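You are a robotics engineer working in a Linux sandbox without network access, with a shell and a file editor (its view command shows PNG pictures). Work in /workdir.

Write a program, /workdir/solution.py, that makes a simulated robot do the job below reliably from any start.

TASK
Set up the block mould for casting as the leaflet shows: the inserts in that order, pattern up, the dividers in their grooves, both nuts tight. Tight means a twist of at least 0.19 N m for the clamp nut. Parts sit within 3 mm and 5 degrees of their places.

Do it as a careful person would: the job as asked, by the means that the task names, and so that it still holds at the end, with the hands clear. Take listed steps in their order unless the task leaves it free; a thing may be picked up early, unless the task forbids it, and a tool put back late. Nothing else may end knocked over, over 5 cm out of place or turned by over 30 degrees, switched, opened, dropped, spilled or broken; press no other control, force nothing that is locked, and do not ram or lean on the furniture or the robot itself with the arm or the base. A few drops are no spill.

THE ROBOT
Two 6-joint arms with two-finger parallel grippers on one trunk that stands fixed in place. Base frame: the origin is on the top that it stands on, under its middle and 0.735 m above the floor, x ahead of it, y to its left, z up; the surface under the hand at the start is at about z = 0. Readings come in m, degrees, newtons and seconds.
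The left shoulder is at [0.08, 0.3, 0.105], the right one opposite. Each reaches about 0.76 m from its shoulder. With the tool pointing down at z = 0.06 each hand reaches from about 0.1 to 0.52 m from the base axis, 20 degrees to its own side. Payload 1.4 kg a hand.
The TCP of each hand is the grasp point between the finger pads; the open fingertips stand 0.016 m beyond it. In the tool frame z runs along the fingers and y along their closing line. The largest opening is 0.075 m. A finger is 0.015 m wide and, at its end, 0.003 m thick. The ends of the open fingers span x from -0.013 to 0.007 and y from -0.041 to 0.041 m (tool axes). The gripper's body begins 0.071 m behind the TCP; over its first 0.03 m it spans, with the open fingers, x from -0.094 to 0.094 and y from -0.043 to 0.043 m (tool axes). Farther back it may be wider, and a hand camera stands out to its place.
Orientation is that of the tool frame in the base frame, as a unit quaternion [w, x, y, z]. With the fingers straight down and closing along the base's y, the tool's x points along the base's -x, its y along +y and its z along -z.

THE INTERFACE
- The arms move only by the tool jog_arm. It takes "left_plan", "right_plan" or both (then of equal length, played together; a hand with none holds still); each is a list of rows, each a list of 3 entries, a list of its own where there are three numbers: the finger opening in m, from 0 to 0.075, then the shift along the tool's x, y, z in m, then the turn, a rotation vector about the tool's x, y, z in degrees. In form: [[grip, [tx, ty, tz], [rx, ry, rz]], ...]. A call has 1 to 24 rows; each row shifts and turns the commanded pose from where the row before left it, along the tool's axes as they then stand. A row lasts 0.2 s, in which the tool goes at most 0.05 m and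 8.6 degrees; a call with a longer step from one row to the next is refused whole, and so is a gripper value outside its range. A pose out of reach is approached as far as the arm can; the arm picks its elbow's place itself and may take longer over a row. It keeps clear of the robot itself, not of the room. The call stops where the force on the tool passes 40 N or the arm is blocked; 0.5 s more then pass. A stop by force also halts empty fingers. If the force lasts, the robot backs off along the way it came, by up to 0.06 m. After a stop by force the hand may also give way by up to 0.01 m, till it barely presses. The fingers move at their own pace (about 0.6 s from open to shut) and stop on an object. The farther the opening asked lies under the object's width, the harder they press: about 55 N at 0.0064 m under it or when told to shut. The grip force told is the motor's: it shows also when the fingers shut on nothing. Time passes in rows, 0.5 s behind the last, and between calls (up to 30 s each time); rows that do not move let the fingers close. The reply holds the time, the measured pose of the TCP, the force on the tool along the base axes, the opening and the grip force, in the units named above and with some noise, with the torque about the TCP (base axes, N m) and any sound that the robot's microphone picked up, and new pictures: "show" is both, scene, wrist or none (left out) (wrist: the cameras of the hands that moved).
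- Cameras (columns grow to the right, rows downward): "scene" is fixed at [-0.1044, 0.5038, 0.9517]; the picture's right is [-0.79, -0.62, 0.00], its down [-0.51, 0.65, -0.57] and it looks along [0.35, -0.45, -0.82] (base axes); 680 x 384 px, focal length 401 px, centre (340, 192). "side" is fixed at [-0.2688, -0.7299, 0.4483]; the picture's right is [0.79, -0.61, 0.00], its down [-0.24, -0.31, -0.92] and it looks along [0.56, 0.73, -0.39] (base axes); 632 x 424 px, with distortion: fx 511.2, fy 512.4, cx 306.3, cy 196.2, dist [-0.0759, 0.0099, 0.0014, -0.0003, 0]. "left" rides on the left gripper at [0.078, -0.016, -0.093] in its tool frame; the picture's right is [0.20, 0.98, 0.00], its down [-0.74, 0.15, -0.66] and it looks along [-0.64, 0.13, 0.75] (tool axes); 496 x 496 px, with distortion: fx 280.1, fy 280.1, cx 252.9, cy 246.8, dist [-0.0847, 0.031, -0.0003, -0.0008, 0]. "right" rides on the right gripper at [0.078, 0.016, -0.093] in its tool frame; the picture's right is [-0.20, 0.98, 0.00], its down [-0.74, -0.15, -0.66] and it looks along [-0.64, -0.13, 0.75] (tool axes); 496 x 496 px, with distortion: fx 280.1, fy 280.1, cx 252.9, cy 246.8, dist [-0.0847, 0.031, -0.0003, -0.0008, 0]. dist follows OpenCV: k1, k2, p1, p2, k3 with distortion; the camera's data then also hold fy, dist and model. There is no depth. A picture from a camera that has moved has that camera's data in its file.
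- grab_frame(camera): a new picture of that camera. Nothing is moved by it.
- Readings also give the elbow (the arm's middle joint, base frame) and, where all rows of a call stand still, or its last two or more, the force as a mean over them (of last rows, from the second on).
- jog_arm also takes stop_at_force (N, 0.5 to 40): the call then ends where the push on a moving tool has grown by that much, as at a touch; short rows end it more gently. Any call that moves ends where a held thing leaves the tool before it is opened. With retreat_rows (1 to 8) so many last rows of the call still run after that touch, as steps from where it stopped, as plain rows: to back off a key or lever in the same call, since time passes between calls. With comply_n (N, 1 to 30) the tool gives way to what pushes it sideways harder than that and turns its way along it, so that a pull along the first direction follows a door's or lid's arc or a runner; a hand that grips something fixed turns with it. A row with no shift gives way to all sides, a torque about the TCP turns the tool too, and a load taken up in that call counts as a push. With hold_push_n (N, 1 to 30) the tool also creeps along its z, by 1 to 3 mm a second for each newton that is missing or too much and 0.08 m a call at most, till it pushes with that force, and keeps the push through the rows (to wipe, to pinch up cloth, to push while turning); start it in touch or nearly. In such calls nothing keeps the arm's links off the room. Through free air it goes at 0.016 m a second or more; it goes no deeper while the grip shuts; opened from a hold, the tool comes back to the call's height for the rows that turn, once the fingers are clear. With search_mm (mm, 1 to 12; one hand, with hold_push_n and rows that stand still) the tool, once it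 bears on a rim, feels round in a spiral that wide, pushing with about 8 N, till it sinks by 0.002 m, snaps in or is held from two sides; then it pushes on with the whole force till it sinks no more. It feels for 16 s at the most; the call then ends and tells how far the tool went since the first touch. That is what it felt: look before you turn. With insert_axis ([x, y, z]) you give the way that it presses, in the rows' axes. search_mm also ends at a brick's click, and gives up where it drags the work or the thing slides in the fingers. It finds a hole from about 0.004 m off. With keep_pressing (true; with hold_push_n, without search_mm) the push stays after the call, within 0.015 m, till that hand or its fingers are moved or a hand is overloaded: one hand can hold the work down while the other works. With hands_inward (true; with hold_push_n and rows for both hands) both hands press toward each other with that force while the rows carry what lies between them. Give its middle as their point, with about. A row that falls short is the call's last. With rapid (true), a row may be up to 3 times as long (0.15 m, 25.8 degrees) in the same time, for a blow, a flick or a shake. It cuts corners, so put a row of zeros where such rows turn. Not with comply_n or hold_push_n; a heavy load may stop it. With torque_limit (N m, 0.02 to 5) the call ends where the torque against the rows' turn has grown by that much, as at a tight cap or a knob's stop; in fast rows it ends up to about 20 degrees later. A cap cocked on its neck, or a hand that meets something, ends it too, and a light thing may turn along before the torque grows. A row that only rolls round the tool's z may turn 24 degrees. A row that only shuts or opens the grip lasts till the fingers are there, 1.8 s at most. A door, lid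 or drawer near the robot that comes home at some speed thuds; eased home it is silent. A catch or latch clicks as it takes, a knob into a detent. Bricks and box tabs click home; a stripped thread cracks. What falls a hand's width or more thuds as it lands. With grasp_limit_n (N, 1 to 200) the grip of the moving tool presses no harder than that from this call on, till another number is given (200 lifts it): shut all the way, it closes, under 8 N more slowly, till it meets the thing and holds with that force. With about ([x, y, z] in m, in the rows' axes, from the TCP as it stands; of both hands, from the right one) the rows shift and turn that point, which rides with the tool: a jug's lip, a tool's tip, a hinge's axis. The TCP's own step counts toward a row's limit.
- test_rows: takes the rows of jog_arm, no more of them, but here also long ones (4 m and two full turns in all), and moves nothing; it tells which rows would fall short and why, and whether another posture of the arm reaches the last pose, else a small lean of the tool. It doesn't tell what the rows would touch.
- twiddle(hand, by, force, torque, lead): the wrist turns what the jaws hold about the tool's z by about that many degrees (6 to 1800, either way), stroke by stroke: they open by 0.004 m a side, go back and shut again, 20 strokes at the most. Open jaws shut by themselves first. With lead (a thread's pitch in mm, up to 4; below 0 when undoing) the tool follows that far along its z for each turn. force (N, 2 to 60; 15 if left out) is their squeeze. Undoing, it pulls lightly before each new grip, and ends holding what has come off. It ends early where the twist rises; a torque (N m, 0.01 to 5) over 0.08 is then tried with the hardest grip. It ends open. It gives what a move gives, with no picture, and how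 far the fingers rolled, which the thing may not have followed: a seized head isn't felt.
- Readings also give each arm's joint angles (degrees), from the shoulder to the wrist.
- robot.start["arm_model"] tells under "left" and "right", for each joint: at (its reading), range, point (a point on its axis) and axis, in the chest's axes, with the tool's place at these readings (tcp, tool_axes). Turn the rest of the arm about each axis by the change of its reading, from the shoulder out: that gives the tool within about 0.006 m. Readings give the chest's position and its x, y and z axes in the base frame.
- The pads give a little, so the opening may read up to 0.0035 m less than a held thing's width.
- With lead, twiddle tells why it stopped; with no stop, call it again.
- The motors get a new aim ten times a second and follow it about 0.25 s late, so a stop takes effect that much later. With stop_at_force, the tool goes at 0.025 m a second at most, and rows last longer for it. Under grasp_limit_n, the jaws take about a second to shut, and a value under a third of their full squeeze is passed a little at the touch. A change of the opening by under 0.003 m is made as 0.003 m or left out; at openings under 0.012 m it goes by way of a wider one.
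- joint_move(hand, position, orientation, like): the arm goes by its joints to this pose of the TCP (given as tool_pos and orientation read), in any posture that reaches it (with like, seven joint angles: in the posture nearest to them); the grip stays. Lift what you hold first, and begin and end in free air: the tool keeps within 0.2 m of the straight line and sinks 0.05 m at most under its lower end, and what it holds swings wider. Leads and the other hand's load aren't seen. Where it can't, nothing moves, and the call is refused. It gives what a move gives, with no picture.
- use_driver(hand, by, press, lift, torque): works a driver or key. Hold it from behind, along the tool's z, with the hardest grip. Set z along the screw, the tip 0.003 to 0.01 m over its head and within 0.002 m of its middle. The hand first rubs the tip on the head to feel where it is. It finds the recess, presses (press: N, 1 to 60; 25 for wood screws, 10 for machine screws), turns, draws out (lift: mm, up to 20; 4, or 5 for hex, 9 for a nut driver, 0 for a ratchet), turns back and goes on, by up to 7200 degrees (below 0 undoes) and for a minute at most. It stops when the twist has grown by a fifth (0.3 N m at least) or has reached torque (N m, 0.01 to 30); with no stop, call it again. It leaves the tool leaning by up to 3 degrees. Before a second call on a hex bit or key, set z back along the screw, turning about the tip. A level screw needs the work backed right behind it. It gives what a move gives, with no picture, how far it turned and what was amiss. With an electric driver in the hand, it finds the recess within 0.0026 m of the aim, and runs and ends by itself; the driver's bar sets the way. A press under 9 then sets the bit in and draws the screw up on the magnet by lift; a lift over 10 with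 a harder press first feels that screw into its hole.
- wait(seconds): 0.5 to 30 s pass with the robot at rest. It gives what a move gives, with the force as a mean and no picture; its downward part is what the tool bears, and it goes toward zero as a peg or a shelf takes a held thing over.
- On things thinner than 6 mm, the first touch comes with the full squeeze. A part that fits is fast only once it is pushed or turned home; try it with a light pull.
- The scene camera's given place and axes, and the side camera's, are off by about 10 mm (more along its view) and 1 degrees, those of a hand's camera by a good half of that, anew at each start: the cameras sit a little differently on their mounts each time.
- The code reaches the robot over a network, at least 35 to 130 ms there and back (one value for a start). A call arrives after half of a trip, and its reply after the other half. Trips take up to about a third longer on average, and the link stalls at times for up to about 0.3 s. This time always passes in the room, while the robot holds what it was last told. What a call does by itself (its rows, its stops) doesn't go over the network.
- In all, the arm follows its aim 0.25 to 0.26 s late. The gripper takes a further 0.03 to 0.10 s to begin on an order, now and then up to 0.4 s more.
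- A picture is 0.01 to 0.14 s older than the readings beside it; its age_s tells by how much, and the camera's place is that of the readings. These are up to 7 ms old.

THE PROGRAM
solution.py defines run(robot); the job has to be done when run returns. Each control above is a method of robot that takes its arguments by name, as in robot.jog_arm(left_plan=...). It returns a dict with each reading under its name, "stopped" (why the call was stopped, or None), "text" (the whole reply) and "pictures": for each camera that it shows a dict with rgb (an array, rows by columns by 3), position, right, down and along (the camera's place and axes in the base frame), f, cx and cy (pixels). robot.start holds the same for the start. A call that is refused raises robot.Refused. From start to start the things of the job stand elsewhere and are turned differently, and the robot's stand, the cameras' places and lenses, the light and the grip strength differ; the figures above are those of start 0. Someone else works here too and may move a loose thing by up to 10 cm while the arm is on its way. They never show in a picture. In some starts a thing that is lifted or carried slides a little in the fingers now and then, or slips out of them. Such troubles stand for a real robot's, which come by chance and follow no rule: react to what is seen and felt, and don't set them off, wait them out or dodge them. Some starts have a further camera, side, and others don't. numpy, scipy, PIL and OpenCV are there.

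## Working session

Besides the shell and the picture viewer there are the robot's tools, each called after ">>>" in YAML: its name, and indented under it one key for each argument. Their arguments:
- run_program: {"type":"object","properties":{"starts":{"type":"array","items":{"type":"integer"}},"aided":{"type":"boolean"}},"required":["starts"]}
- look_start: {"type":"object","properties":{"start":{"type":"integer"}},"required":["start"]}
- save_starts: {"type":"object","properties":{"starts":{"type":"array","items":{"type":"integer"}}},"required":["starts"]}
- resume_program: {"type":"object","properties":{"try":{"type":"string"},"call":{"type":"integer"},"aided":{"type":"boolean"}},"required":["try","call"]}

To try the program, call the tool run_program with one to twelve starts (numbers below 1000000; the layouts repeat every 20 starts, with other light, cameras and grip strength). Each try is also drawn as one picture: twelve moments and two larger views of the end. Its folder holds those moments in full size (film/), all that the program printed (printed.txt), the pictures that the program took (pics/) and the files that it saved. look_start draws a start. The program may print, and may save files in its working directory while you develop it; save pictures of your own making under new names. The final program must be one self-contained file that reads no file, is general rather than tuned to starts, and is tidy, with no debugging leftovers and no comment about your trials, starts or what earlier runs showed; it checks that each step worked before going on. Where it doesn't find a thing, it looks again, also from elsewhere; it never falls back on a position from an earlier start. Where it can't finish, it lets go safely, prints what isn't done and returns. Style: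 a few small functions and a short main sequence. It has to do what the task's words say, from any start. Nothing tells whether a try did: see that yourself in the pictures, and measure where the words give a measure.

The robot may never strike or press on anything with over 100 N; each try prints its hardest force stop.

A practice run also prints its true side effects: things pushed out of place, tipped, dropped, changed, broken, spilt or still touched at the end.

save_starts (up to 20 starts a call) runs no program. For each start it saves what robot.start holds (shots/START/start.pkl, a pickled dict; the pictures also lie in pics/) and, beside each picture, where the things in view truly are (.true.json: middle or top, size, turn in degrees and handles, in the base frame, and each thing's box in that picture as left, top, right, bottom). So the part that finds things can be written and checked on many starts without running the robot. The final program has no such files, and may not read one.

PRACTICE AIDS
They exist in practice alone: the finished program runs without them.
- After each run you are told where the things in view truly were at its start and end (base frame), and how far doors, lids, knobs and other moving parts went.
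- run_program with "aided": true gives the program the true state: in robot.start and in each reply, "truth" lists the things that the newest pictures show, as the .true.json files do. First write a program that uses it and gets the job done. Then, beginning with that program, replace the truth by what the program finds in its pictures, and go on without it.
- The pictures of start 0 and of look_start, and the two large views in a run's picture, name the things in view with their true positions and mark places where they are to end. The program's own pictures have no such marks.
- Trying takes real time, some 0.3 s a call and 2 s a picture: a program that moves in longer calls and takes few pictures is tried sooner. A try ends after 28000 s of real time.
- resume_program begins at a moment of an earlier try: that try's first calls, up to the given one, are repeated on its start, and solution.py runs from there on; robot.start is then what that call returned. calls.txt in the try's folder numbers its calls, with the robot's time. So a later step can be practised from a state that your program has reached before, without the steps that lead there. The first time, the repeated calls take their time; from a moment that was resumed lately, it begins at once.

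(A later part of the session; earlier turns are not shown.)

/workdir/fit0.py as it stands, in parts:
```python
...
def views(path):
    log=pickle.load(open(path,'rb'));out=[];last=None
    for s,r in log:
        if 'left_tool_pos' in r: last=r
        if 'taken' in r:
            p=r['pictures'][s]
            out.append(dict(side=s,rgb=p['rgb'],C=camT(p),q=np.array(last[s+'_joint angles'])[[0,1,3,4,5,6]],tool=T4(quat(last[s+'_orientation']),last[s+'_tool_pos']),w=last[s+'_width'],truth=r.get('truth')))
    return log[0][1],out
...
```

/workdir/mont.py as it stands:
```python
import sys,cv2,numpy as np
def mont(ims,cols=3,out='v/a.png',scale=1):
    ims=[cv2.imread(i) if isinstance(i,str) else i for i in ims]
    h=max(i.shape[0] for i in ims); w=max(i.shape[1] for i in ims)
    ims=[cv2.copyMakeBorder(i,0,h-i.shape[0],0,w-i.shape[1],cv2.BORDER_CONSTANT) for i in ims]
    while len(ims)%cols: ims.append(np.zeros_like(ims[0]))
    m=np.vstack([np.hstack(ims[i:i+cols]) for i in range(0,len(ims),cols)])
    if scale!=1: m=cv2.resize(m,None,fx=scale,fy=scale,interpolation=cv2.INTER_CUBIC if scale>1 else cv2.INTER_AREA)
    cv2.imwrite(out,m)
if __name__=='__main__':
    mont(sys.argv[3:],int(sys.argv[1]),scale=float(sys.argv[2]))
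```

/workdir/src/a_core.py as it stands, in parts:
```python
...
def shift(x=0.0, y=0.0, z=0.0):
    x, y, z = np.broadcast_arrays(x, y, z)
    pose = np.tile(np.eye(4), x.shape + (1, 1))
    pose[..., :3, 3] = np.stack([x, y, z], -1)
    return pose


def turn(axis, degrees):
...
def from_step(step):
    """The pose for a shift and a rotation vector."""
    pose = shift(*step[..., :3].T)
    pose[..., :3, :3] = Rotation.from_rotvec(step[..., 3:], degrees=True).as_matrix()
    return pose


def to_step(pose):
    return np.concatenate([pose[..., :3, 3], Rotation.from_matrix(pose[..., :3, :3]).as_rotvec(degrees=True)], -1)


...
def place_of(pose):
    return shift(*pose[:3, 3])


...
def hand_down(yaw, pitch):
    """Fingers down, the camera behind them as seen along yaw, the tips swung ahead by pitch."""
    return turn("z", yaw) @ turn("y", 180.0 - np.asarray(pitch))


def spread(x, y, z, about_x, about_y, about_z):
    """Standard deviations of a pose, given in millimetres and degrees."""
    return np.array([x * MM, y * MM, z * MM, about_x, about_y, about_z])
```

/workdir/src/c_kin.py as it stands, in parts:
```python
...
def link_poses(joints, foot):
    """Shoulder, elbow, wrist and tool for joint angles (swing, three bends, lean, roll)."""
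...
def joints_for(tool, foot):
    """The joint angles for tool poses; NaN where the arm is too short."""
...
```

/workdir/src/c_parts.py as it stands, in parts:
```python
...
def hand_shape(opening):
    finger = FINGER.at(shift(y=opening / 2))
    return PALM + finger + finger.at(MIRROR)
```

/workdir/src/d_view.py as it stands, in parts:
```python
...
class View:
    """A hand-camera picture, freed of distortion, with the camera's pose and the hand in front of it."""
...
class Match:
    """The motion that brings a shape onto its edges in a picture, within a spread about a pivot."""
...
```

View /workdir/v/a.png

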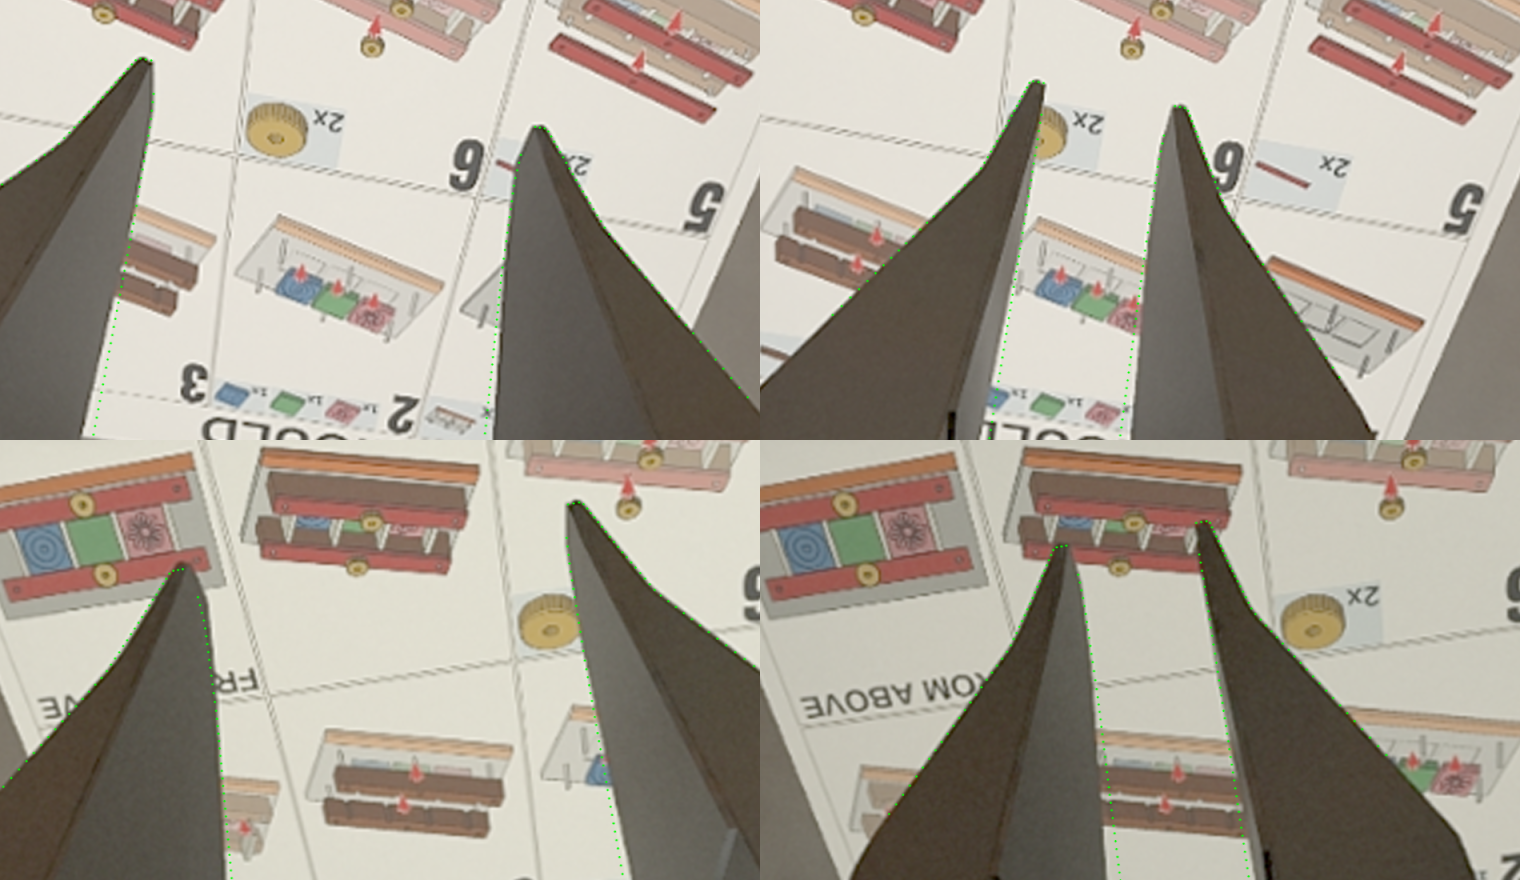

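```bash
cd /workdir; cat dev/e3.py; cat runs/006_start0/printed.txt | cut -c1-160 | head -120
```

```text
def pose(yaw,pitch): return rz(yaw)@ry(-pitch)@DOWN
def q6(A): return np.array(A.r[A.side+'_joint angles'])[[0,1,3,4,5,6]]
REC=[]
def run(robot):
    L=Arm(robot,'left'); C=Chain(robot.start,'left')
    p0=np.array([0.36,0.1,0.13]);R0=pose(-60,20)
    def jm(p,R):
        x,y,z,w=Rot.from_matrix(R).as_quat()
        t=L.r['time_s']
        r=robot.joint_move(hand='left',position=list(map(float,p)),orientation=[w,x,y,z]);L.take(r)

    jm(p0,R0)
    jm(p0,R0);jm(p0+[0.002,0,0],R0);jm(p0+[0.0,0,0.01],R0);jm(p0,R0)
    q0,_=C.ik(p0,R0);st={'q':q0.copy()}
    def cmd(qs,tag):
        rows=[];pc,Rc=C.fk(st['q'])
        for q in qs:
            a,B=C.fk(q);rows.append([0.075,list(map(float,Rc.T@(a-pc))),list(map(float,rv(Rc.T@B)))]);pc,Rc=a,B
        st['q']=qs[-1].copy();L.jog(rows);REC.append((tag,np.array(qs),q6(L),L.p,L.R,L.r['left_contact_force'],L.r['time_s']))
    seq=list(np.arange(0.1,1.51,0.1))+list(np.arange(1.4,-1.51,-0.1))+list(np.arange(-1.4,0.01,0.1))
    for js in ([0,3],[1,4],[2,5]):
        for s in seq:
            q=q0.copy();q[js]+=s;cmd([q],'sweep%d'%js[0])
    rng=np.random.default_rng(0)
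    for amp,n,hold in ((1.2,12,1),(1.2,20,1),(1.2,10,2),(0.6,12,1)):
        for k in range(8):
            qt=q0+rng.normal(0,0.3,6)
            cmd([qt+np.array([.5,1,1,.6,.6,.6])*[1,1,-1,1,1,1]*amp*(1-i/n)*(-1)**i for i in range(n+1) for _ in range(hold)],'dither%g_%d'%(amp,n))
    for k in range(16):
        qt=q0+rng.normal(0,1.0,6)
        cmd([(qt+st['q'])/2,qt],'step')
        cmd([qt]*3,'still')
    pickle.dump((robot.start,REC),open('rec.pkl','wb'))
```

```bash
cd /workdir; python3 - <<'E'
import pickle,numpy as np
st=pickle.load(open('shots/0/start.pkl','rb'))
print(st['arm_model']['left']); print(st['chest position']); print({k:v for k,v in st['pictures']['left'].items() if k!='rgb'})
s,REC=pickle.load(open('runs/006_start0/rec.pkl','rb'))
for tag,qs,q,p,R,F,t in REC[:60]:
    print(tag,np.round(qs[-1][[0,3]]-REC[0][1][0][[0,3]],1),np.round(q[[0,3]]-REC[0][1][0][[0,3]],1),end=' | ')
print()
for tag,qs,q,p,R,F,t in REC[180:]:
    print(tag,np.round(q-qs[-1],1),F)
E
cat runs/006_start0/calls.txt | head -8 | cut -c1-250
```

```text
{'at': [0.52, 25.18, 0.0, 76.05, 80.03, 89.37, 0.72], 'range': [[-148.0, 173.0], [-88.0, 118.0], [0.0, 0.0], [2.0, 175.0], [-88.0, 88.0], [2.0, 178.0], [-118.0, 118.0]], 'point': [[0.06, 0.3, -0.0409], [0.08, 0.2998, 0.0], [0.08, 0.2998, 0.0], [0.1923, 0.2988, 0.239], [0.4443, 0.2965, 0.2501], [0.4821, 0.2962, 0.1752], [0.4419, 0.2962, 0.1408]], 'axis': [[0.0, 0.0, -1.0], [0.009, 1.0, 0.0], [0.0, 0.0, 0.0], [0.009, 1.0, 0.0], [0.009, 1.0, 0.0], [0.9997, -0.009, -0.022], [0.0221, 0.0109, 0.9997]], 'slides': [False, False, False, False, False, False, False], 'tcp': [0.395, 0.2946, 0.0108], 'tool_axes': [[-0.9998, -0.0036, 0.0222], [-0.0038, 0.9999, -0.0108], [-0.0221, -0.0109, -0.9997]]}
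[0.0001, -0.0001, 0.105]
{'position': array([0.3198, 0.2785, 0.2103]), 'right': array([-0.2061,  0.9785, -0.0056]), 'down': array([0.7523, 0.1621, 0.6386]), 'along': array([ 0.6258,  0.1274, -0.7695]), 'f': 280.1, 'cx': 252.9, 'cy': 246.8, 'fy': 280.1, 'dist': array([-0.0847,  0.031 , -0.0003, -0.0008,  0.    ]), 'model': 'radial', 'age_s': 0.05}
sweep0 [0. 0.] [-0.1  0.5] | sweep0 [0.1 0.1] [0.  0.5] | sweep0 [0.2 0.2] [0.  0.5] | sweep0 [0.3 0.3] [0.1 0.5] | sweep0 [0.4 0.4] [0.1 0.5] | sweep0 [0.5 0.5] [0.2 0.5] | sweep0 [0.6 0.6] [0.2 0.5] | sweep0 [0.7 0.7] [0.5 0.7] | sweep0 [0.8 0.8] [0.7 0.7] | sweep0 [0.9 0.9] [0.8 0.9] | sweep0 [1. 1.] [0.8 0.9] | sweep0 [1.1 1.1] [0.9 1. ] | sweep0 [1.2 1.2] [1. 1.] | sweep0 [1.3 1.3] [1. 1.] | sweep0 [1.4 1.4] [1.1 1. ] | sweep0 [1.3 1.3] [1.1 1. ] | sweep0 [1.2 1.2] [1.1 1. ] | sweep0 [1.1 1.1] [1.1 1.1] | sweep0 [1. 1.] [1.1 1.1] | sweep0 [0.9 0.9] [1.  1.1] | sweep0 [0.8 0.8] [0.8 1.1] | sweep0 [0.7 0.7] [0.8 1.1] | sweep0 [0.6 0.6] [0.8 1.1] | sweep0 [0.5 0.5] [0.7 1.1] | sweep0 [0.4 0.4] [0.7 0.8] | sweep0 [0.3 0.3] [0.5 0.8] | sweep0 [0.2 0.2] [0.3 0.8] | sweep0 [0.1 0.1] [0.2 0.5] | sweep0 [0. 0.] [0.2 0.5] | sweep0 [-0.1 -0.1] [0.  0.5] | sweep0 [-0.2 -0.2] [-0.1  0.3] | sweep0 [-0.3 -0.3] [-0.2  0.4] | sweep0 [-0.4 -0.4] [-0.3  0.2] | sweep0 [-0.5 -0.5] [-0.4  0.1] | sweep0 [-0.6 -0.6] [-0.6 -0.1] | sweep0 [-0.7 -0.7] [-0.6 -0.1] | sweep0 [-0.8 -0.8] [-0.7 -0.4] | sweep0 [-0.9 -0.9] [-0.8 -0.4] | sweep0 [-1. -1.] [-0.8 -0.4] | sweep0 [-1.1 -1.1] [-1.1 -0.7] | sweep0 [-1.2 -1.2] [-1.1 -0.7] | sweep0 [-1.3 -1.3] [-1.1 -0.7] | sweep0 [-1.4 -1.4] [-1.4 -1. ] | sweep0 [-1.5 -1.5] [-1.4 -1.1] | sweep0 [-1.6 -1.6] [-1.5 -1.1] | sweep0 [-1.5 -1.5] [-1.5 -1.1] | sweep0 [-1.4 -1.4] [-1.5 -1.1] | sweep0 [-1.3 -1.3] [-1.3 -1.1]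 | sweep0 [-1.2 -1.2] [-1.4 -1.1] | sweep0 [-1.1 -1.1] [-1.4 -1.1] | sweep0 [-1. -1.] [-1.2 -1.2] | sweep0 [-0.9 -0.9] [-1.2 -0.9] | sweep0 [-0.8 -0.8] [-1.2 -0.9] | sweep0 [-0.7 -0.7] [-1.  -0.9] | sweep0 [-0.6 -0.6] [-0.8 -1. ] | sweep0 [-0.5 -0.5] [-0.8 -0.9] | sweep0 [-0.4 -0.4] [-0.7 -0.9] | sweep0 [-0.3 -0.3] [-0.6 -0.9] | sweep0 [-0.2 -0.2] [-0.6 -0.9] | sweep0 [-0.1 -0.1] [-0.3 -0.3] | 
dither1.2_12 [ 0.   0.  -0.2  0.4 -0.1 -0.3] [-0.6, 1.4, -1.7]
dither1.2_12 [-0.  -0.1 -0.2  0.2 -0.  -0.1] [-0.9, 1.2, -0.2]
dither1.2_12 [ 0.   0.2 -0.1  0.3 -0.1 -0.1] [0.1, -0.1, 0.5]
dither1.2_12 [ 0.1 -0.  -0.3  0.3  0.2  0.3] [0.2, 0.1, -0.6]
dither1.2_12 [-0.   0.3 -0.4  0.7  0.   0.3] [-0.7, 0.1, -0.2]
dither1.2_12 [ 0.1  0.3 -0.3  0.2  0.   0.1] [-0.7, -0.5, -0.9]
dither1.2_12 [ 0.1  0.2 -0.5  0.5  0.2  0.2] [-0.5, -0.2, 0.0]
dither1.2_12 [ 0.1  0.2 -0.5  0.4  0.2  0.1] [-1.0, 0.8, -0.5]
dither1.2_20 [ 0.1  0.4 -0.7  0.4  0.1  0.2] [0.1, -0.2, -0.4]
dither1.2_20 [ 0.   0.3 -0.3  0.5  0.  -0.1] [0.2, -0.1, -0.4]
dither1.2_20 [ 0.1  0.2 -0.4  0.4  0.1 -0. ] [1.1, -1.1, -0.1]
dither1.2_20 [-0.  -0.2 -0.2  0.3  0.1  0. ] [-0.5, -0.3, -0.5]
dither1.2_20 [-0.1  0.3 -0.4  0.4  0.1  0. ] [1.2, -0.4, 0.7]
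dither1.2_20 [ 0.1 -0.1 -0.3  0.5  0.2 -0.1] [-0.7, -0.4, -0.2]
dither1.2_20 [ 0.   0.1 -0.6  0.7 -0.  -0.1] [0.8, -0.5, 0.0]
dither1.2_20 [-0.1  0.  -0.5  0.7 -0.1 -0.2] [-1.0, -0.1, 0.4]
dither1.2_10 [-0.2  0.4 -0.7  0.7 -0.1 -0.2] [0.6, 0.0, -0.4]
dither1.2_10 [-0.1  0.1 -0.5  0.6  0.1  0. ] [0.1, -1.5, 0.8]
dither1.2_10 [-0.1 -0.1 -0.4  0.5 -0.  -0. ] [0.4, 0.5, -0.6]
dither1.2_10 [-0.1  0.3 -0.6  0.6  0.  -0. ] [1.2, -0.1, -1.2]
dither1.2_10 [-0.1  0.2 -0.6  0.7  0.  -0.1] [-0.3, 0.6, -0.4]
dither1.2_10 [-0.2  0.  -0.5  0.6 -0.  -0.3] [0.1, 0.1, 0.5]
dither1.2_10 [-0.1  0.2 -0.8  0.9 -0.1 -0.1] [0.2, -0.3, 0.4]
dither1.2_10 [-0.2  0.1 -0.5  0.7 -0.1  0. ] [0.0, -0.2, -0.2]
dither0.6_12 [-0.3  0.6 -0.3  0.8  0.1 -0. ] [-1.8, 0.8, -0.6]
dither0.6_12 [-0.2  0.4 -0.6  0.8 -0.1  0.3] [0.1, -0.4, -0.1]
dither0.6_12 [-0.2  0.4 -0.7  0.9 -0.3 -0.2] [0.1, -0.2, -0.2]
dither0.6_12 [-0.2  0.5 -0.9  0.6 -0.2 -0.1] [0.3, -0.2, -0.3]
dither0.6_12 [-0.4  0.  -0.6  0.5 -0.4 -0.4] [1.2, -1.0, -0.3]
dither0.6_12 [-0.3  0.3 -0.3  0.4 -0.1 -0.2] [0.1, -0.6, -0.1]
dither0.6_12 [-0.2  0.6 -1.   0.7 -0.1 -0.2] [0.6, -0.7, -0.1]
dither0.6_12 [-0.2 -0.  -0.9  0.8  0.1  0. ] [-0.1, -0.4, -0.5]
step [-0.5  0.4 -0.4 -0.2  0.3  0. ] [0.9, -0.6, -0.3]
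still [-0.5  0.4 -0.4 -0.2  0.3  0. ] [0.1, -0.5, 0.7]
step [ 0.  -0.2 -0.1  1.3  0.3 -0.6] [-0.9, -1.1, -0.1]
still [ 0.  -0.2 -0.1  1.3  0.3 -0.6] [-0.5, -0.8, -0.5]
step [-0.5  0.7 -0.7  0.9 -0.5 -0.5] [-1.3, 0.6, -0.5]
still [-0.4  0.6 -0.7  0.9 -0.4 -0.5] [0.4, -0.2, -0.4]
step [ 0.  -0.4 -0.2  0.1 -0.3  0.3] [-0.8, 0.5, -0.5]
still [ 0.  -0.4 -0.2  0.1 -0.3  0.3] [-1.9, 0.5, -0.5]
step [-0.   0.8 -0.  -0.1 -0.4  0.4] [0.1, 0.1, -0.1]
still [-0.   0.8 -0.1 -0.1 -0.4  0.5] [0.9, -0.2, -0.2]
step [-0.1 -0.4 -0.5  0.7 -0.7 -0.6] [-1.6, 0.5, -1.0]
still [-0.1 -0.4 -0.5  0.7 -0.7 -0.6] [-1.0, 0.5, -0.2]
step [-0.3  1.1 -0.3  1.3 -0.8 -0.6] [1.1, -0.1, -0.1]
still [-0.3  1.1 -0.3  1.3 -0.7 -0.6] [1.1, 0.2, -0.1]
step [ 0.2  1.  -0.1  0.6  0.5  0.5] [-1.1, 0.6, -1.1]
still [ 0.1  0.9 -0.1  0.6  0.5  0.4] [-0.1, 0.1, -1.9]
step [-0.5  0.  -1.5  0.6 -0.3 -0.6] [1.2, -1.1, 1.6]
still [-0.5  0.  -1.4  0.7 -0.4 -0.6] [1.0, 0.2, 0.6]
step [ 0.  -0.7 -0.5  1.   0.4 -0.2] [-1.9, 0.6, -0.5]
still [-0.1 -0.7 -0.5  1.   0.5 -0.2] [-1.1, 0.4, -0.1]
step [-0.5  0.9 -1.3  0.1  0.5 -0.3] [2.4, 0.0, 0.5]
still [-0.5  0.9 -1.3  0.1  0.5 -0.3] [0.8, -0.3, 0.9]
step [-0.  -0.2 -0.1  1.3  0.5  0.1] [-2.3, -0.5, -1.1]
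still [-0.  -0.3 -0.1  1.3  0.5  0.1] [-1.0, -0.2, -0.9]
step [-0.6  1.1 -0.3  0.9  0.3  0.1] [-0.1, -0.2, 0.7]
still [-0.6  1.1 -0.3  0.9  0.4  0.1] [0.5, 0.7, -0.5]
step [-0.7  0.6 -0.3  1.5 -0.2 -0.5] [0.7, 0.1, -0.2]
still [-0.6  0.6 -0.3  1.5 -0.2 -0.5] [-0.4, -0.5, -1.0]
step [ 0.   0.6  0.  -0.1 -0.6 -0.1] [1.0, -1.4, -0.5]
still [ 0.   0.6  0.  -0.1 -0.6 -0.1] [0.5, 0.8, 0.0]
step [0.2 0.5 0.1 1.1 0.5 0.2] [-0.1, -0.3, -1.0]
still [ 0.2  0.5 -0.   1.1  0.5  0.2] [-0.9, -0.3, -1.7]
1 1.2 s joint_move
2 2.0 s joint_move
3 2.8 s joint_move
4 3.6 s joint_move
5 4.5 s joint_move
6 5.3 s jog_arm
7 6.1 s jog_arm
8 6.9 s jog_arm
```

```bash
cd /workdir; git init -q 2>/dev/null; printf 'runs\nshots\nv\npics\nstart0\n*.pkl\n__pycache__\n' > .gitignore; mv src/c_kin.py src/c_links.py
cat > src/e_arm.py <<'E'


# ---------------------------------------------------------------- an arm

WIDE_OPEN = 0.075
LOWEST = np.array([-140, -85, 8, -86, -85, -115])
HIGHEST = np.array([140, 115, 170, 86, 85, 115])
FRICTION = np.array([0.25, 0.7, 0.6, 0.6, 0.4, 0.45])
FINGERTIP = shift(z=16 * MM)
CALIBRATION_SPREAD = np.r_[[3.0] * 6, [3.0] * 3, spread(1, 1, 1, 0.7, 0.7, 0.7), [20 * MM, 20 * MM, 2 * MM]]


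def camera_of(picture):
    pose = shift(*picture["position"])
    pose[:3, :3] = Rotation.from_matrix(np.c_[picture["right"], picture["down"], picture["along"]]).as_matrix()
    return pose


class Arm:
    """Moves one arm, and learns from its camera how far the readings lie from the truth."""

    def __init__(self, robot, side):
        self.robot, self.side = robot, side
        self.outward = 1 if side == "left" else -1
        self.foot = np.add(robot.start["arm_model"][side]["point"][0], robot.start["chest position"])[:2]
        self.errors, self.sightings, self.fix = np.zeros(18), [], np.eye(4)
        self.grip, self.command, self.load = WIDE_OPEN, None, None
        self.note(robot.start)
        self.plain_mount = inv(self.reading) @ camera_of(robot.start["pictures"][side])

    def note(self, reply):
        self.reply, self.opening = reply, reply[self.side + "_width"]
        self.reading = shift(*reply[self.side + "_tool_pos"])
        self.reading[:3, :3] = Rotation.from_quat(np.roll(reply[self.side + "_orientation"], -1)).as_matrix()
        angles = np.delete(reply[self.side + "_joint angles"], 2) - [0, 0, 0, 0, 90, 0]
        angles *= [-self.outward, 1, 1, 1, -self.outward, -self.outward]
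        finer = joints_for(self.reading, self.foot)
        self.joints = finer if np.abs(finer - angles).max() < 1 else angles

    def bending(self, joints, errors):
        """What the joints truly have beyond their readings: an offset each, and sag under the arm's weight."""
        upper, fore, hand = np.sin(np.radians(np.moveaxis(np.cumsum(joints[..., 1:4], -1), -1, 0) - 0))
        sag = np.zeros_like(joints)
        sag[..., 1:4] = np.stack([0.6 * upper + 0.3 * fore + 0.1 * hand, 0.3 * fore + 0.1 * hand, 0.1 * hand], -1)
        return errors[:6] + sag * np.r_[0, errors[6:9], 0, 0]

    def model(self, joints, errors):
        return shift(*errors[15:]) @ link_poses(joints + self.bending(joints, errors), self.foot)[-1]

    def mount_for(self, errors):
        return FINGERTIP @ from_step(errors[9:15]) @ inv(FINGERTIP) @ self.plain_mount

    def pose_at(self, joints):
        return self.fix @ self.model(joints, self.errors)

    @property
    def pose(self):
        return self.pose_at(self.joints)

    def solve(self, poses):
        """The readings at which the hand truly stands at the poses."""
        true = joints_for(inv(self.fix @ shift(*self.errors[15:])) @ poses, self.foot)
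        return true - self.bending(true - self.bending(true, self.errors), self.errors)

    def margin(self, joints):
        """Degrees to the nearest joint limit; negative out of reach."""
        return np.nan_to_num(np.minimum(joints - LOWEST, HIGHEST - joints).min(-1), nan=-99.0)

    def learn(self, camera):
        """Takes in where the camera truly is now."""
        self.sightings.append((self.joints, camera))
        joints, cameras = map(np.array, zip(*self.sightings))

        def misses(scaled):
            errors = scaled * CALIBRATION_SPREAD
            apart = to_step(self.mount_for(errors) @ inv(cameras) @ self.model(joints, errors))
            return np.r_[(apart / spread(1.5, 1.5, 1.5, 0.4, 0.4, 0.4)).ravel(), scaled]

        self.errors = least_squares(misses, self.errors / CALIBRATION_SPREAD, loss="soft_l1", f_scale=2).x * CALIBRATION_SPREAD
        self.fix = camera @ inv(self.model(self.joints, self.errors) @ self.mount_for(self.errors))

    def picture(self):
        picture = self.robot.grab_frame(camera=self.side)["pictures"][self.side]
        view = View(picture, self.pose @ self.mount_for(self.errors), hand_shape(self.opening).at(self.pose))
        DEV.view(self, view, picture)  #dev
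        return view

    def anchor(self):
        """Makes the command known again, after the start or a stop."""
        x, y, z, w = Rotation.from_matrix(self.reading[:3, :3]).as_quat()
        self.command = self.joints
        self.note(self.robot.joint_move(hand=self.side, position=self.reading[:3, 3].tolist(), orientation=[w, x, y, z]))

    def follow(self, path, **options):
        """Commands the joints through a path, a row for each entry or more. True if nothing stopped it."""
        if self.command is None:
            self.anchor()
        points = [self.command]
        for joints in path:
            step = to_step(inv(link_poses(points[-1], self.foot)[-1]) @ link_poses(joints, self.foot)[-1])
            count = max(norm(step[:3]) / 0.035, norm(step[3:]) / 7, np.abs(joints - points[-1]).max() / 7)
            points += list(np.linspace(points[-1], joints, int(count) + 2)[1:])
        poses = link_poses(np.array(points), self.foot)[-1]
        steps = to_step(inv(poses[:-1]) @ poses[1:])
        for first in range(0, len(steps), 24):
            if not self.jog(steps[first:first + 24], **options):
                return False
        self.command = points[-1]
        return True

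    def jog(self, steps, **options):
        rows = [[float(self.grip), step[:3].tolist(), step[3:].tolist()] for step in steps]
        self.note(self.robot.jog_arm(**{self.side + "_plan": rows}, **options))
        self.command = None
        DEV.jog(self, rows, options)  #dev
        return not self.reply["stopped"]
E
sed -i 's/, -1, 0) - 0))/, -1, 0)))/' src/e_arm.py
cat > dev/devlog.py <<'E'
import pickle,time
class Dev:
    def __init__(s): s.views=[];s.f=None;s.robot=None;s.tag=''
    def log(s,*a):
        if s.f is None: s.f=open('log.txt','w')
        print(*a,file=s.f,flush=True)
    def view(s,arm,view,picture):
        p={k:v for k,v in picture.items() if k!='rgb'}
        view.n=len(s.views)
        cv2.imwrite('v%03d.png'%view.n,picture['rgb'][...,::-1])
        s.views.append(dict(n=view.n,side=arm.side,picture=p,camera=view.camera.copy(),pose=arm.pose,joints=arm.joints,reading=arm.reading,opening=arm.opening,tag=s.tag,truth=arm.reply.get('truth'),time=arm.reply['time_s'],errors=arm.errors.copy(),matches=[]))
        view.rec=s.views[-1]
    def jog(s,arm,rows,options):
        r=arm.reply
        if r['stopped'] or options: s.log('  jog',arm.side,len(rows),options,'stop',r['stopped'],'F',r[arm.side+'_contact_force'],'t',r['time_s'])
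        if 'out of reach' in r['text']: s.log('  OUT OF REACH',arm.side,arm.joints)
    def dump(s): pickle.dump(s.views,open('views.pkl','wb'))
DEV=Dev()
np.set_printoptions(precision=2,suppress=True,linewidth=170)
U=np.array([1e3,1e3,1e3,1,1,1])
E
cat > build.py <<'E'
"""build.py [dev main file | final]"""
import sys,glob,re
arg=sys.argv[1] if len(sys.argv)>1 else None
files=sorted(glob.glob('src/[a-y]_*.py'))
s=''.join(open(f).read() for f in files)
if arg=='final':
    s+=open('src/z_main.py').read()
    s=''.join(l for l in s.splitlines(True) if '#dev' not in l)
else:
    s+=open('src/z_main.py').read() if glob.glob('src/z_main.py') else ''
    s+='\n'+open('dev/devlog.py').read()
    if arg: s+='\n'+open(arg).read()
    s+='''
_run=run
def run(robot):
    DEV.robot=robot
    try: _run(robot)
    finally: DEV.dump()
'''
open('solution.py','w').write(s)
compile(s,'solution.py','exec');print(len(s.splitlines()),'lines')
E
cat > t.py <<'E'
from lib import *
exec(open('dev/devlog.py').read())
class R: start=pickle.load(open('shots/0/start.pkl','rb'))
A=Arm(R,'left')
def sp(az,r,z,yaw,pitch): return shift(*A.foot)@turn('z',az)@shift(r,0,z)@hand_down(yaw,pitch)
for a in [(0,.24,.17,80,5),(0,.24,.2,80,10),(0,.24,.2,80,0),(0,.26,.22,80,15),(0,.36,.2,0,20),(0,.36,.24,0,25),(0,.3,.24,0,25),(0,.2,.16,0,0),(0,.16,.16,0,0),(0,.2,.2,0,10),(0,.25,.28,0,30)]:
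    print(a,A.solve(sp(*a)))
E
python3 t.py
```

```text
(0, 0.24, 0.17, 80, 5) [  6.72  -5.04  98.41  85.19  -4.79 -73.22]
(0, 0.24, 0.2, 80, 10) [  3.36  -4.4   90.36  91.71  -9.73 -76.44]
(0, 0.24, 0.2, 80, 0) [  9.92  -2.28  89.57  92.71  -0.   -70.08]
(0, 0.26, 0.22, 80, 15) [ -0.12   0.79  80.36  96.21 -14.77 -79.78]
(0, 0.36, 0.2, 0, 20) [ 0.   13.02 72.57 74.41 -0.    0.  ]
(0, 0.36, 0.24, 0, 25) [ 0.   11.5  65.73 77.77 -0.    0.  ]
(0, 0.3, 0.24, 0, 25) [ 0.   -2.14 80.66 76.48 -0.    0.  ]
(0, 0.2, 0.16, 0, 0) [  0.    -5.68 102.02  83.66  -0.     0.  ]
(0, 0.16, 0.16, 0, 0) [  0.   -14.29 109.05  85.24  -0.     0.  ]
(0, 0.2, 0.2, 0, 10) [  0.   -12.49  97.39  85.1   -0.     0.  ]
(0, 0.25, 0.28, 0, 30) [  0.   -12.43  80.46  81.97  -0.     0.  ]
```

```bash
cd /workdir; cat > dev/s1.py <<'E'
def goto(A,pose):
    q=A.solve(pose)
    if A.margin(q)<0: DEV.log('unreachable',q);return False
    A.follow([q]);return True
def around(A,az,r,z,yaw,pitch): return shift(*A.foot)@turn('z',az*A.outward)@shift(r,0,z)@hand_down(yaw*A.outward,pitch)
def run(robot):
    t0=time.time()
    base=[t for t in robot.start['truth'] if t['name']=='mould base'][0]['centre']
    P=shift(base[0],base[1],PLATE_TOP);B=PLATE.at(P)
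    pickle.dump(robot.start['truth'],open('truth.pkl','wb'))
    arms=[Arm(robot,s) for s in('left','right')]
    for A in arms: goto(A,around(A,50,.25,.2,0,15))
    for A in arms:
        DEV.tag='survey'
        for a in [(100,.24,.16,-75,10),(60,.24,.16,-75,10),(20,.24,.16,-75,10),(-20,.24,.16,-75,10),(-55,.24,.16,-75,10),(-45,.34,.22,0,22),(0,.34,.22,0,22),(45,.34,.22,0,22)]:
            if goto(A,around(A,*a)): A.picture()
        DEV.tag='calib'
        d=P[:2,3]-A.foot;az=np.degrees(np.arctan2(d[1],d[0]))
        for k,(yaw,pitch,dist,aim) in enumerate([(0,20,.27,30),(55,15,.23,30),(-55,15,.23,30),(0,35,.2,25),(25,5,.17,35),(-25,25,.18,8),(0,20,.22,0)]):
            H=hand_down(az+yaw,pitch)
            ray=H@turn('y',-aim)
            cam=P@shift(*(-dist*ray[:3,2]))
            T=cam@H@inv(place_of(A.plain_mount))
            if T[2,3]<.115: T[2,3]=.115
            if not goto(A,T): continue
            if k==6: A.grip=.03;A.follow([A.command]*4)
            v=A.picture()
            m=Match(v,B,v.camera,spread(8,8,8,3,3,3) if len(A.sightings)<2 else spread(5,5,5,2,2,2))
            cam=inv(m.motion)@v.camera
            DEV.log(A.side,k,m.count,round(m.share,2),'pred err',to_step(inv(A.pose)@inv(m.motion)@A.pose)*U)
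            if m.share>.7: A.learn(cam);v.rec['true_camera']=cam;A.fix=np.eye(4)
        DEV.log('errors',A.errors[:9],A.errors[9:15]*U,A.errors[15:]*1e3)
        A.grip=.075
        goto(A,around(A,-20,.25,.2,0,15));goto(A,around(A,50,.25,.2,0,15))
    DEV.log('real',time.time()-t0,A.reply['time_s'])
E
python3 build.py dev/s1.py
```

```text
582 lines
```

>>> run_program:
  starts: [0,1,7,8,12,15]
  aided: true

```text
start 0: the program ran to its end; ended at 98 s after 70 calls; force stops 0; side effects: none; picture: runs/008_start0/film.png
truly, at the start (base frame, m): flower insert middle [0.171, 0.205, 0.019], turned -82.0 degrees; pyramid insert middle [0.162, 0.373, 0.017], turned 146.0 degrees; ring insert middle [0.15, -0.075, 0.014], turned 90.0 degrees; grooved rail middle [0.341, 0.423, 0.029], turned -85.0 degrees; clamp bar middle [0.38, -0.29, 0.021], turned -91.0 degrees; grooved rail middle [0.506, 0.352, 0.029], turned 165.0 degrees; clamp bar middle [0.44, -0.29, 0.021], turned -89.0 degrees; divider middle [0.26, -0.205, 0.029], turned -90.0 degrees; divider middle [0.26, -0.25, 0.029], turned -90.0 degrees; divider middle [0.26, -0.295, 0.029], turned -90.0 degrees; divider middle [0.26, -0.34, 0.029], turned -90.0 degrees; clamp nut middle [0.16, -0.415, 0.01], turned 81.0 degrees; clamp nut middle [0.355, -0.449, 0.011], turned -164.0 degrees; mould base middle [0.33, 0.01, 0.045], turned -90.0 degrees; block mould work board middle [0.35, 0.01, 0.011], turned -90.0 degrees; leaflet middle [0.653, -0.005, 0.133], turned -90.0 degrees
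truly, at the end (base frame, m): flower insert middle [0.171, 0.205, 0.019], turned -82.0 degrees; pyramid insert middle [0.162, 0.373, 0.017], turned 146.0 degrees; ring insert middle [0.15, -0.075, 0.014], turned 90.0 degrees; grooved rail middle [0.341, 0.423, 0.029], turned -85.0 degrees; clamp bar middle [0.38, -0.29, 0.021], turned -91.0 degrees; grooved rail middle [0.506, 0.352, 0.029], turned 165.0 degrees; clamp bar middle [0.44, -0.29, 0.021], turned -89.0 degrees; divider middle [0.26, -0.205, 0.029], turned -90.0 degrees; divider middle [0.26, -0.25, 0.029], turned -90.0 degrees; divider middle [0.26, -0.295, 0.029], turned -90.0 degrees; divider middle [0.26, -0.34, 0.029], turned -90.0 degrees; clamp nut middle [0.16, -0.415, 0.01], turned 81.0 degrees; clamp nut middle [0.355, -0.449, 0.011], turned -164.0 degrees

start 1: the program ran to its end; ended at 83 s after 59 calls; force stops 0; side effects: none; picture: runs/008_start1/film.png
truly, at the start (base frame, m): flower insert middle [0.246, 0.635, 0.019], turned -19.0 degrees; pyramid insert middle [0.142, 0.534, 0.01], turned -73.0 degrees; ring insert middle [0.264, 0.25, 0.019], turned 15.0 degrees; grooved rail middle [0.544, 0.554, 0.029], turned -98.0 degrees; clamp bar middle [0.43, -0.09, 0.021], turned -91.0 degrees; grooved rail middle [0.385, 0.502, 0.029], turned 86.0 degrees; clamp bar middle [0.49, -0.09, 0.021], turned -89.0 degrees; divider middle [0.31, -0.005, 0.029], turned -90.0 degrees; divider middle [0.31, -0.05, 0.029], turned -90.0 degrees; divider middle [0.31, -0.095, 0.029], turned -90.0 degrees; divider middle [0.31, -0.14, 0.029], turned -90.0 degrees; clamp nut middle [0.242, -0.176, 0.017], turned -152.0 degrees; clamp nut middle [0.342, -0.238, 0.017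], turned 124.0 degrees; mould base middle [0.38, 0.21, 0.045], turned -90.0 degrees; block mould work board middle [0.4, 0.21, 0.011], turned -90.0 degrees; leaflet middle [0.701, 0.168, 0.133], turned -87.0 degrees
truly, at the end (base frame, m): flower insert middle [0.246, 0.635, 0.019], turned -19.0 degrees; ring insert middle [0.264, 0.25, 0.019], turned 15.0 degrees; grooved rail middle [0.544, 0.554, 0.029], turned -98.0 degrees; clamp bar middle [0.43, -0.09, 0.021], turned -91.0 degrees; grooved rail middle [0.385, 0.502, 0.029], turned 86.0 degrees; clamp bar middle [0.49, -0.09, 0.021], turned -89.0 degrees; divider middle [0.31, -0.005, 0.029], turned -90.0 degrees; divider middle [0.31, -0.05, 0.029], turned -90.0 degrees; divider middle [0.31, -0.095, 0.029], turned -90.0 degrees; divider middle [0.31, -0.14, 0.029], turned -90.0 degrees; clamp nut middle [0.242, -0.176, 0.017], turned -152.0 degrees; clamp nut middle [0.342, -0.238, 0.017], turned 124.0 degrees; mould base middle [0.38, 0.21, 0.045], turned -90.0 degrees; block mould work board middle [0.4, 0.21, 0.011], turned -90.0 degrees

start 7: the program ran to its end; ended at 78 s after 59 calls; force stops 0; side effects: none; picture: runs/008_start7/film.png
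truly, at the start (base frame, m): flower insert middle [0.228, 0.5, 0.019], turned 36.0 degrees; pyramid insert middle [0.167, 0.325, 0.018], turned 155.0 degrees; ring insert middle [0.199, 0.125, 0.019], turned 173.0 degrees; grooved rail middle [0.333, 0.451, 0.029], turned -104.0 degrees; clamp bar middle [0.38, -0.14, 0.021], turned -91.0 degrees; grooved rail middle [0.498, 0.492, 0.029], turned 90.0 degrees; clamp bar middle [0.44, -0.14, 0.021], turned -89.0 degrees; divider middle [0.26, -0.055, 0.029], turned -90.0 degrees; divider middle [0.26, -0.1, 0.029], turned -90.0 degrees; divider middle [0.26, -0.145, 0.029], turned -90.0 degrees; divider middle [0.26, -0.19, 0.029], turned -90.0 degrees; clamp nut middle [0.092, 0.04, 0.008], turned -4.0 degrees; clamp nut middle [0.399, -0.302, 0.011], turned 177.0 degrees; mould base middle [0.33, 0.16, 0.045], turned -90.0 degrees; block mould work board middle [0.35, 0.16, 0.011], turned -90.0 degrees; leaflet middle [0.648, 0.065, 0.133], turned -89.0 degrees
truly, at the end (base frame, m): flower insert middle [0.228, 0.5, 0.019], turned 36.0 degrees; pyramid insert middle [0.167, 0.325, 0.018], turned 155.0 degrees; ring insert middle [0.199, 0.125, 0.019], turned 173.0 degrees; grooved rail middle [0.333, 0.451, 0.029], turned -104.0 degrees; clamp bar middle [0.38, -0.14, 0.021], turned -91.0 degrees; grooved rail middle [0.498, 0.492, 0.029], turned 90.0 degrees; clamp bar middle [0.44, -0.14, 0.021], turned -89.0 degrees; divider middle [0.26, -0.055, 0.029], turned -90.0 degrees; divider middle [0.26, -0.1, 0.029], turned -90.0 degrees; divider middle [0.26, -0.145, 0.029], turned -90.0 degrees; divider middle [0.26, -0.19, 0.029], turned -90.0 degrees; clamp nut middle [0.092, 0.04, 0.008], turned -4.0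 degrees; clamp nut middle [0.399, -0.302, 0.011], turned 177.0 degrees; mould base middle [0.33, 0.16, 0.045], turned -90.0 degrees; block mould work board middle [0.35, 0.16, 0.011], turned -90.0 degrees

start 8: the program ran to its end; ended at 89 s after 65 calls; force stops 0; side effects: none; picture: runs/008_start8/film.png
truly, at the start (base frame, m): flower insert middle [0.277, 0.255, 0.019], turned -13.0 degrees; pyramid insert middle [0.197, 0.481, 0.019], turned 20.0 degrees; ring insert middle [0.207, 0.036, 0.019], turned -93.0 degrees; grooved rail middle [0.352, 0.355, 0.029], turned -89.0 degrees; clamp bar middle [0.38, -0.24, 0.021], turned -91.0 degrees; grooved rail middle [0.448, 0.345, 0.029], turned -79.0 degrees; clamp bar middle [0.44, -0.24, 0.021], turned -89.0 degrees; divider middle [0.26, -0.155, 0.029], turned -90.0 degrees; divider middle [0.26, -0.2, 0.029], turned -90.0 degrees; divider middle [0.26, -0.245, 0.029], turned -90.0 degrees; divider middle [0.26, -0.29, 0.029], turned -90.0 degrees; clamp nut middle [0.146, -0.357, 0.013], turned -99.0 degrees; clamp nut middle [0.39, -0.4, 0.01], turned -10.0 degrees; mould base middle [0.33, 0.06, 0.045], turned -90.0 degrees; block mould work board middle [0.35, 0.06, 0.011], turned -90.0 degrees; leaflet middle [0.656, 0.045, 0.133], turned -90.0 degrees
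truly, at the end (base frame, m): flower insert middle [0.277, 0.255, 0.019], turned -13.0 degrees; pyramid insert middle [0.197, 0.481, 0.019], turned 20.0 degrees; ring insert middle [0.207, 0.036, 0.019], turned -93.0 degrees; grooved rail middle [0.352, 0.355, 0.029], turned -89.0 degrees; clamp bar middle [0.38, -0.24, 0.021], turned -91.0 degrees; grooved rail middle [0.448, 0.345, 0.029], turned -79.0 degrees; clamp bar middle [0.44, -0.24, 0.021], turned -89.0 degrees; divider middle [0.26, -0.155, 0.029], turned -90.0 degrees; divider middle [0.26, -0.2, 0.029], turned -90.0 degrees; divider middle [0.26, -0.245, 0.029], turned -90.0 degrees; divider middle [0.26, -0.29, 0.029], turned -90.0 degrees; clamp nut middle [0.146, -0.357, 0.013], turned -99.0 degrees; clamp nut middle [0.39, -0.4, 0.01], turned -10.0 degrees

start 12: the program ran to its end; ended at 95 s after 65 calls; force stops 0; side effects: none; picture: runs/008_start12/film.png
truly, at the start (base frame, m): flower insert middle [0.216, 0.362, 0.018], turned -37.0 degrees; pyramid insert middle [0.207, 0.279, 0.016], turned -11.0 degrees; ring insert middle [0.192, 0.189, 0.014], turned 137.0 degrees; grooved rail middle [0.378, 0.376, 0.029], turned 100.0 degrees; clamp bar middle [0.43, -0.34, 0.021], turned -91.0 degrees; grooved rail middle [0.568, 0.246, 0.029], turned 22.0 degrees; clamp bar middle [0.49, -0.34, 0.021], turned -89.0 degrees; divider middle [0.31, -0.255, 0.029], turned -90.0 degrees; divider middle [0.31, -0.3, 0.029], turned -90.0 degrees; divider middle [0.31, -0.345, 0.029], turned -90.0 degrees; divider middle [0.31, -0.39, 0.029], turned -90.0 degrees; clamp nut middle [0.282, -0.151, 0.017], turned -95.0 degrees; clamp nut middle [0.364, -0.499, 0.011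], turned 59.0 degrees; block mould work board middle [0.4, -0.04, 0.011], turned -90.0 degrees; mould base middle [0.38, -0.04, 0.045], turned -90.0 degrees; leaflet middle [0.7, -0.057, 0.133], turned -92.0 degrees
truly, at the end (base frame, m): flower insert middle [0.216, 0.362, 0.018], turned -37.0 degrees; pyramid insert middle [0.207, 0.279, 0.016], turned -11.0 degrees; ring insert middle [0.192, 0.189, 0.014], turned 137.0 degrees; grooved rail middle [0.378, 0.376, 0.029], turned 100.0 degrees; clamp bar middle [0.43, -0.34, 0.021], turned -91.0 degrees; grooved rail middle [0.568, 0.246, 0.029], turned 22.0 degrees; clamp bar middle [0.49, -0.34, 0.021], turned -89.0 degrees; divider middle [0.31, -0.255, 0.029], turned -90.0 degrees; divider middle [0.31, -0.3, 0.029], turned -90.0 degrees; divider middle [0.31, -0.345, 0.029], turned -90.0 degrees; divider middle [0.31, -0.39, 0.029], turned -90.0 degrees; clamp nut middle [0.282, -0.151, 0.017], turned -95.0 degrees; clamp nut middle [0.364, -0.499, 0.011], turned 59.0 degrees

start 15: the program ran to its end; ended at 94 s after 65 calls; force stops 0; side effects: none; picture: runs/008_start15/film.png
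truly, at the start (base frame, m): flower insert middle [0.327, 0.254, 0.019], turned 32.0 degrees; pyramid insert middle [0.226, 0.339, 0.019], turned 80.0 degrees; ring insert middle [0.245, -0.106, 0.019], turned -124.0 degrees; grooved rail middle [0.402, 0.255, 0.029], turned -89.0 degrees; clamp bar middle [0.43, -0.34, 0.021], turned -91.0 degrees; grooved rail middle [0.514, 0.199, 0.029], turned 130.0 degrees; clamp bar middle [0.49, -0.34, 0.021], turned -89.0 degrees; divider middle [0.31, -0.255, 0.029], turned -90.0 degrees; divider middle [0.31, -0.3, 0.029], turned -90.0 degrees; divider middle [0.31, -0.345, 0.029], turned -90.0 degrees; divider middle [0.31, -0.39, 0.029], turned -90.0 degrees; clamp nut middle [0.223, -0.513, 0.013], turned 6.0 degrees; clamp nut middle [0.447, -0.486, 0.017], turned -76.0 degrees; block mould work board middle [0.4, -0.04, 0.011], turned -90.0 degrees; mould base middle [0.38, -0.04, 0.045], turned -90.0 degrees; leaflet middle [0.707, -0.075, 0.133], turned -90.0 degrees
truly, at the end (base frame, m): flower insert middle [0.327, 0.254, 0.019], turned 32.0 degrees; pyramid insert middle [0.226, 0.339, 0.019], turned 80.0 degrees; ring insert middle [0.245, -0.106, 0.019], turned -124.0 degrees; grooved rail middle [0.402, 0.255, 0.029], turned -89.0 degrees; clamp bar middle [0.43, -0.34, 0.021], turned -91.0 degrees; grooved rail middle [0.514, 0.199, 0.029], turned 130.0 degrees; clamp bar middle [0.49, -0.34, 0.021], turned -89.0 degrees; divider middle [0.31, -0.255, 0.029], turned -90.0 degrees; divider middle [0.31, -0.3, 0.029], turned -90.0 degrees; divider middle [0.31, -0.345, 0.029], turned -90.0 degrees; divider middle [0.31, -0.39, 0.029], turned -90.0 degrees; clamp nut middle [0.223, -0.513, 0.013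], turned 6.0 degrees; clamp nut middle [0.447, -0.486, 0.017], turned -76.0 degrees
```

```bash
cd /workdir; ls runs; cat runs/008_start0/log.txt runs/008_start1/log.txt; tail -qn1 runs/008*/log.txt
```

```text
002_start3
003_start0
004_start0
005_start0
005_start21
006_start0
007_start0
008_start0
008_start1
008_start12
008_start15
008_start7
008_start8
left 0 629 0.92 pred err [ 0.46 -0.29 -1.95 -1.5  -1.6  -1.36]
left 1 598 0.87 pred err [ 7.48  0.01  0.98  0.47 -0.31 -0.02]
left 2 498 0.88 pred err [-4.12  7.06 -1.18 -0.37  0.02  0.07]
left 3 626 0.92 pred err [ 1.53  1.55 -0.41 -0.2   0.06  0.37]
left 4 568 0.85 pred err [ 0.36  0.24 -0.35 -0.04 -0.25 -0.18]
left 5 393 0.88 pred err [ 0.58  0.7   1.45 -0.22  0.09  0.09]
left 6 293 0.89 pred err [ 0.45  0.57  0.13 -0.05  0.11 -0.01]
errors [-0.27  0.57 -0.58 -2.18 -1.6  -0.71 -0.31  0.84  1.01] [ 0.81  3.02 -0.36 -0.03  0.22 -0.75] [-12.     2.71   0.14]
right 0 604 0.87 pred err [6.56 0.63 0.54 2.17 0.66 3.26]
right 1 495 0.87 pred err [-1.01 -0.66 -0.62  0.3   0.3  -0.18]
right 2 600 0.9 pred err [ 1.12  1.51  2.85  0.61 -0.49  0.17]
right 3 588 0.87 pred err [ 1.47  1.21 -0.48 -0.54  0.17 -0.24]
right 4 448 0.89 pred err [ 0.9  -0.73  0.65  0.54 -0.09  0.42]
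right 5 376 0.82 pred err [ 0.53  0.67  0.82 -0.18  0.18 -0.15]
right 6 275 0.85 pred err [ 1.18  3.03  1.   -0.06 -0.24 -0.34]
errors [ 0.57  0.88 -0.37 -0.05  2.05  3.63 -0.5   1.03  1.24] [ 0.56  0.28 -0.26  0.5  -0.06  0.07] [-3.68 -4.15  0.01]
real 103.83607387542725 98.4
left 0 484 0.82 pred err [ 0.84 -4.03  7.06  3.34  2.04 -1.39]
left 1 553 0.88 pred err [-7.07  1.38 -0.29 -0.47  0.19  0.4 ]
left 2 479 0.82 pred err [-1.21 -5.16  0.99  0.32 -0.12  0.2 ]
left 3 541 0.77 pred err [-1.01 -0.34 -0.51  0.12  0.01  0.05]
left 4 513 0.82 pred err [-1.12  0.7   0.96  0.44 -0.46  0.08]
left 5 370 0.78 pred err [ 0.58 -2.19  0.42 -0.06  0.07  0.2 ]
left 6 258 0.84 pred err [ 1.09  0.64 -0.05 -0.06 -0.    0.01]
errors [ 0.82 -0.67  1.53  1.35  3.33 -0.68  0.65  0.62  0.21] [-1.55 -1.51  0.38  0.24 -0.27  0.44] [13.54  1.84 -0.27]
right 0 600 0.89 pred err [-10.87   8.7   -0.01   0.66  -3.14  -3.96]
unreachable [ 50.18    nan    nan    nan -14.11 -57.94]
unreachable [60.8    nan   nan   nan 11.87 60.96]
right 3 555 0.84 pred err [ 4.09 -1.37 -0.1   0.53 -0.   -0.41]
unreachable [ 55.33    nan    nan    nan  -3.02 -23.54]
unreachable [55.79   nan   nan   nan  8.92 24.84]
unreachable [54.99   nan   nan   nan -1.57  1.17]
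errors [ 0.5  -0.19  0.79 -3.27  0.75 -3.42 -0.53  0.46 -0.02] [ 0.    0.01 -0.02  0.08 -0.19 -0.17] [-8.46  3.3  -0.09]
real 89.9669885635376 83.0
real 103.83607387542725 98.4
real 89.9669885635376 83.0
real 99.55224895477295 95.1
real 99.61568975448608 93.9
real 82.07059836387634 78.1
real 95.4346296787262 88.5
```

```bash
cd /workdir; cat >> lib.py <<'E'
exec(open('/workdir/dev/devlog.py').read())
def load(run):
    R=pickle.load(open(f'runs/{run}/views.pkl','rb'))
    for r in R: r['run']=run
    return R
def mkview(r,camera=None):
    p=dict(r['picture']);p['rgb']=cv2.imread('runs/%s/v%03d.png'%(r['run'],r['n']))[...,::-1].copy()
    cam=r['camera'] if camera is None else camera
    pose=cam@inv(r['camera'])@r['pose']
    v=View(p,cam,hand_shape(r['opening']).at(pose));v.pose=pose;v.rec=r;v.n=r['n']
    return v
E
python3 mont.py 4 0.75 runs/008_start8/v00[0-7].png runs/008_start8/v01[5-9].png runs/008_start8/v02[0-2].png
```

```text
(no output)
```

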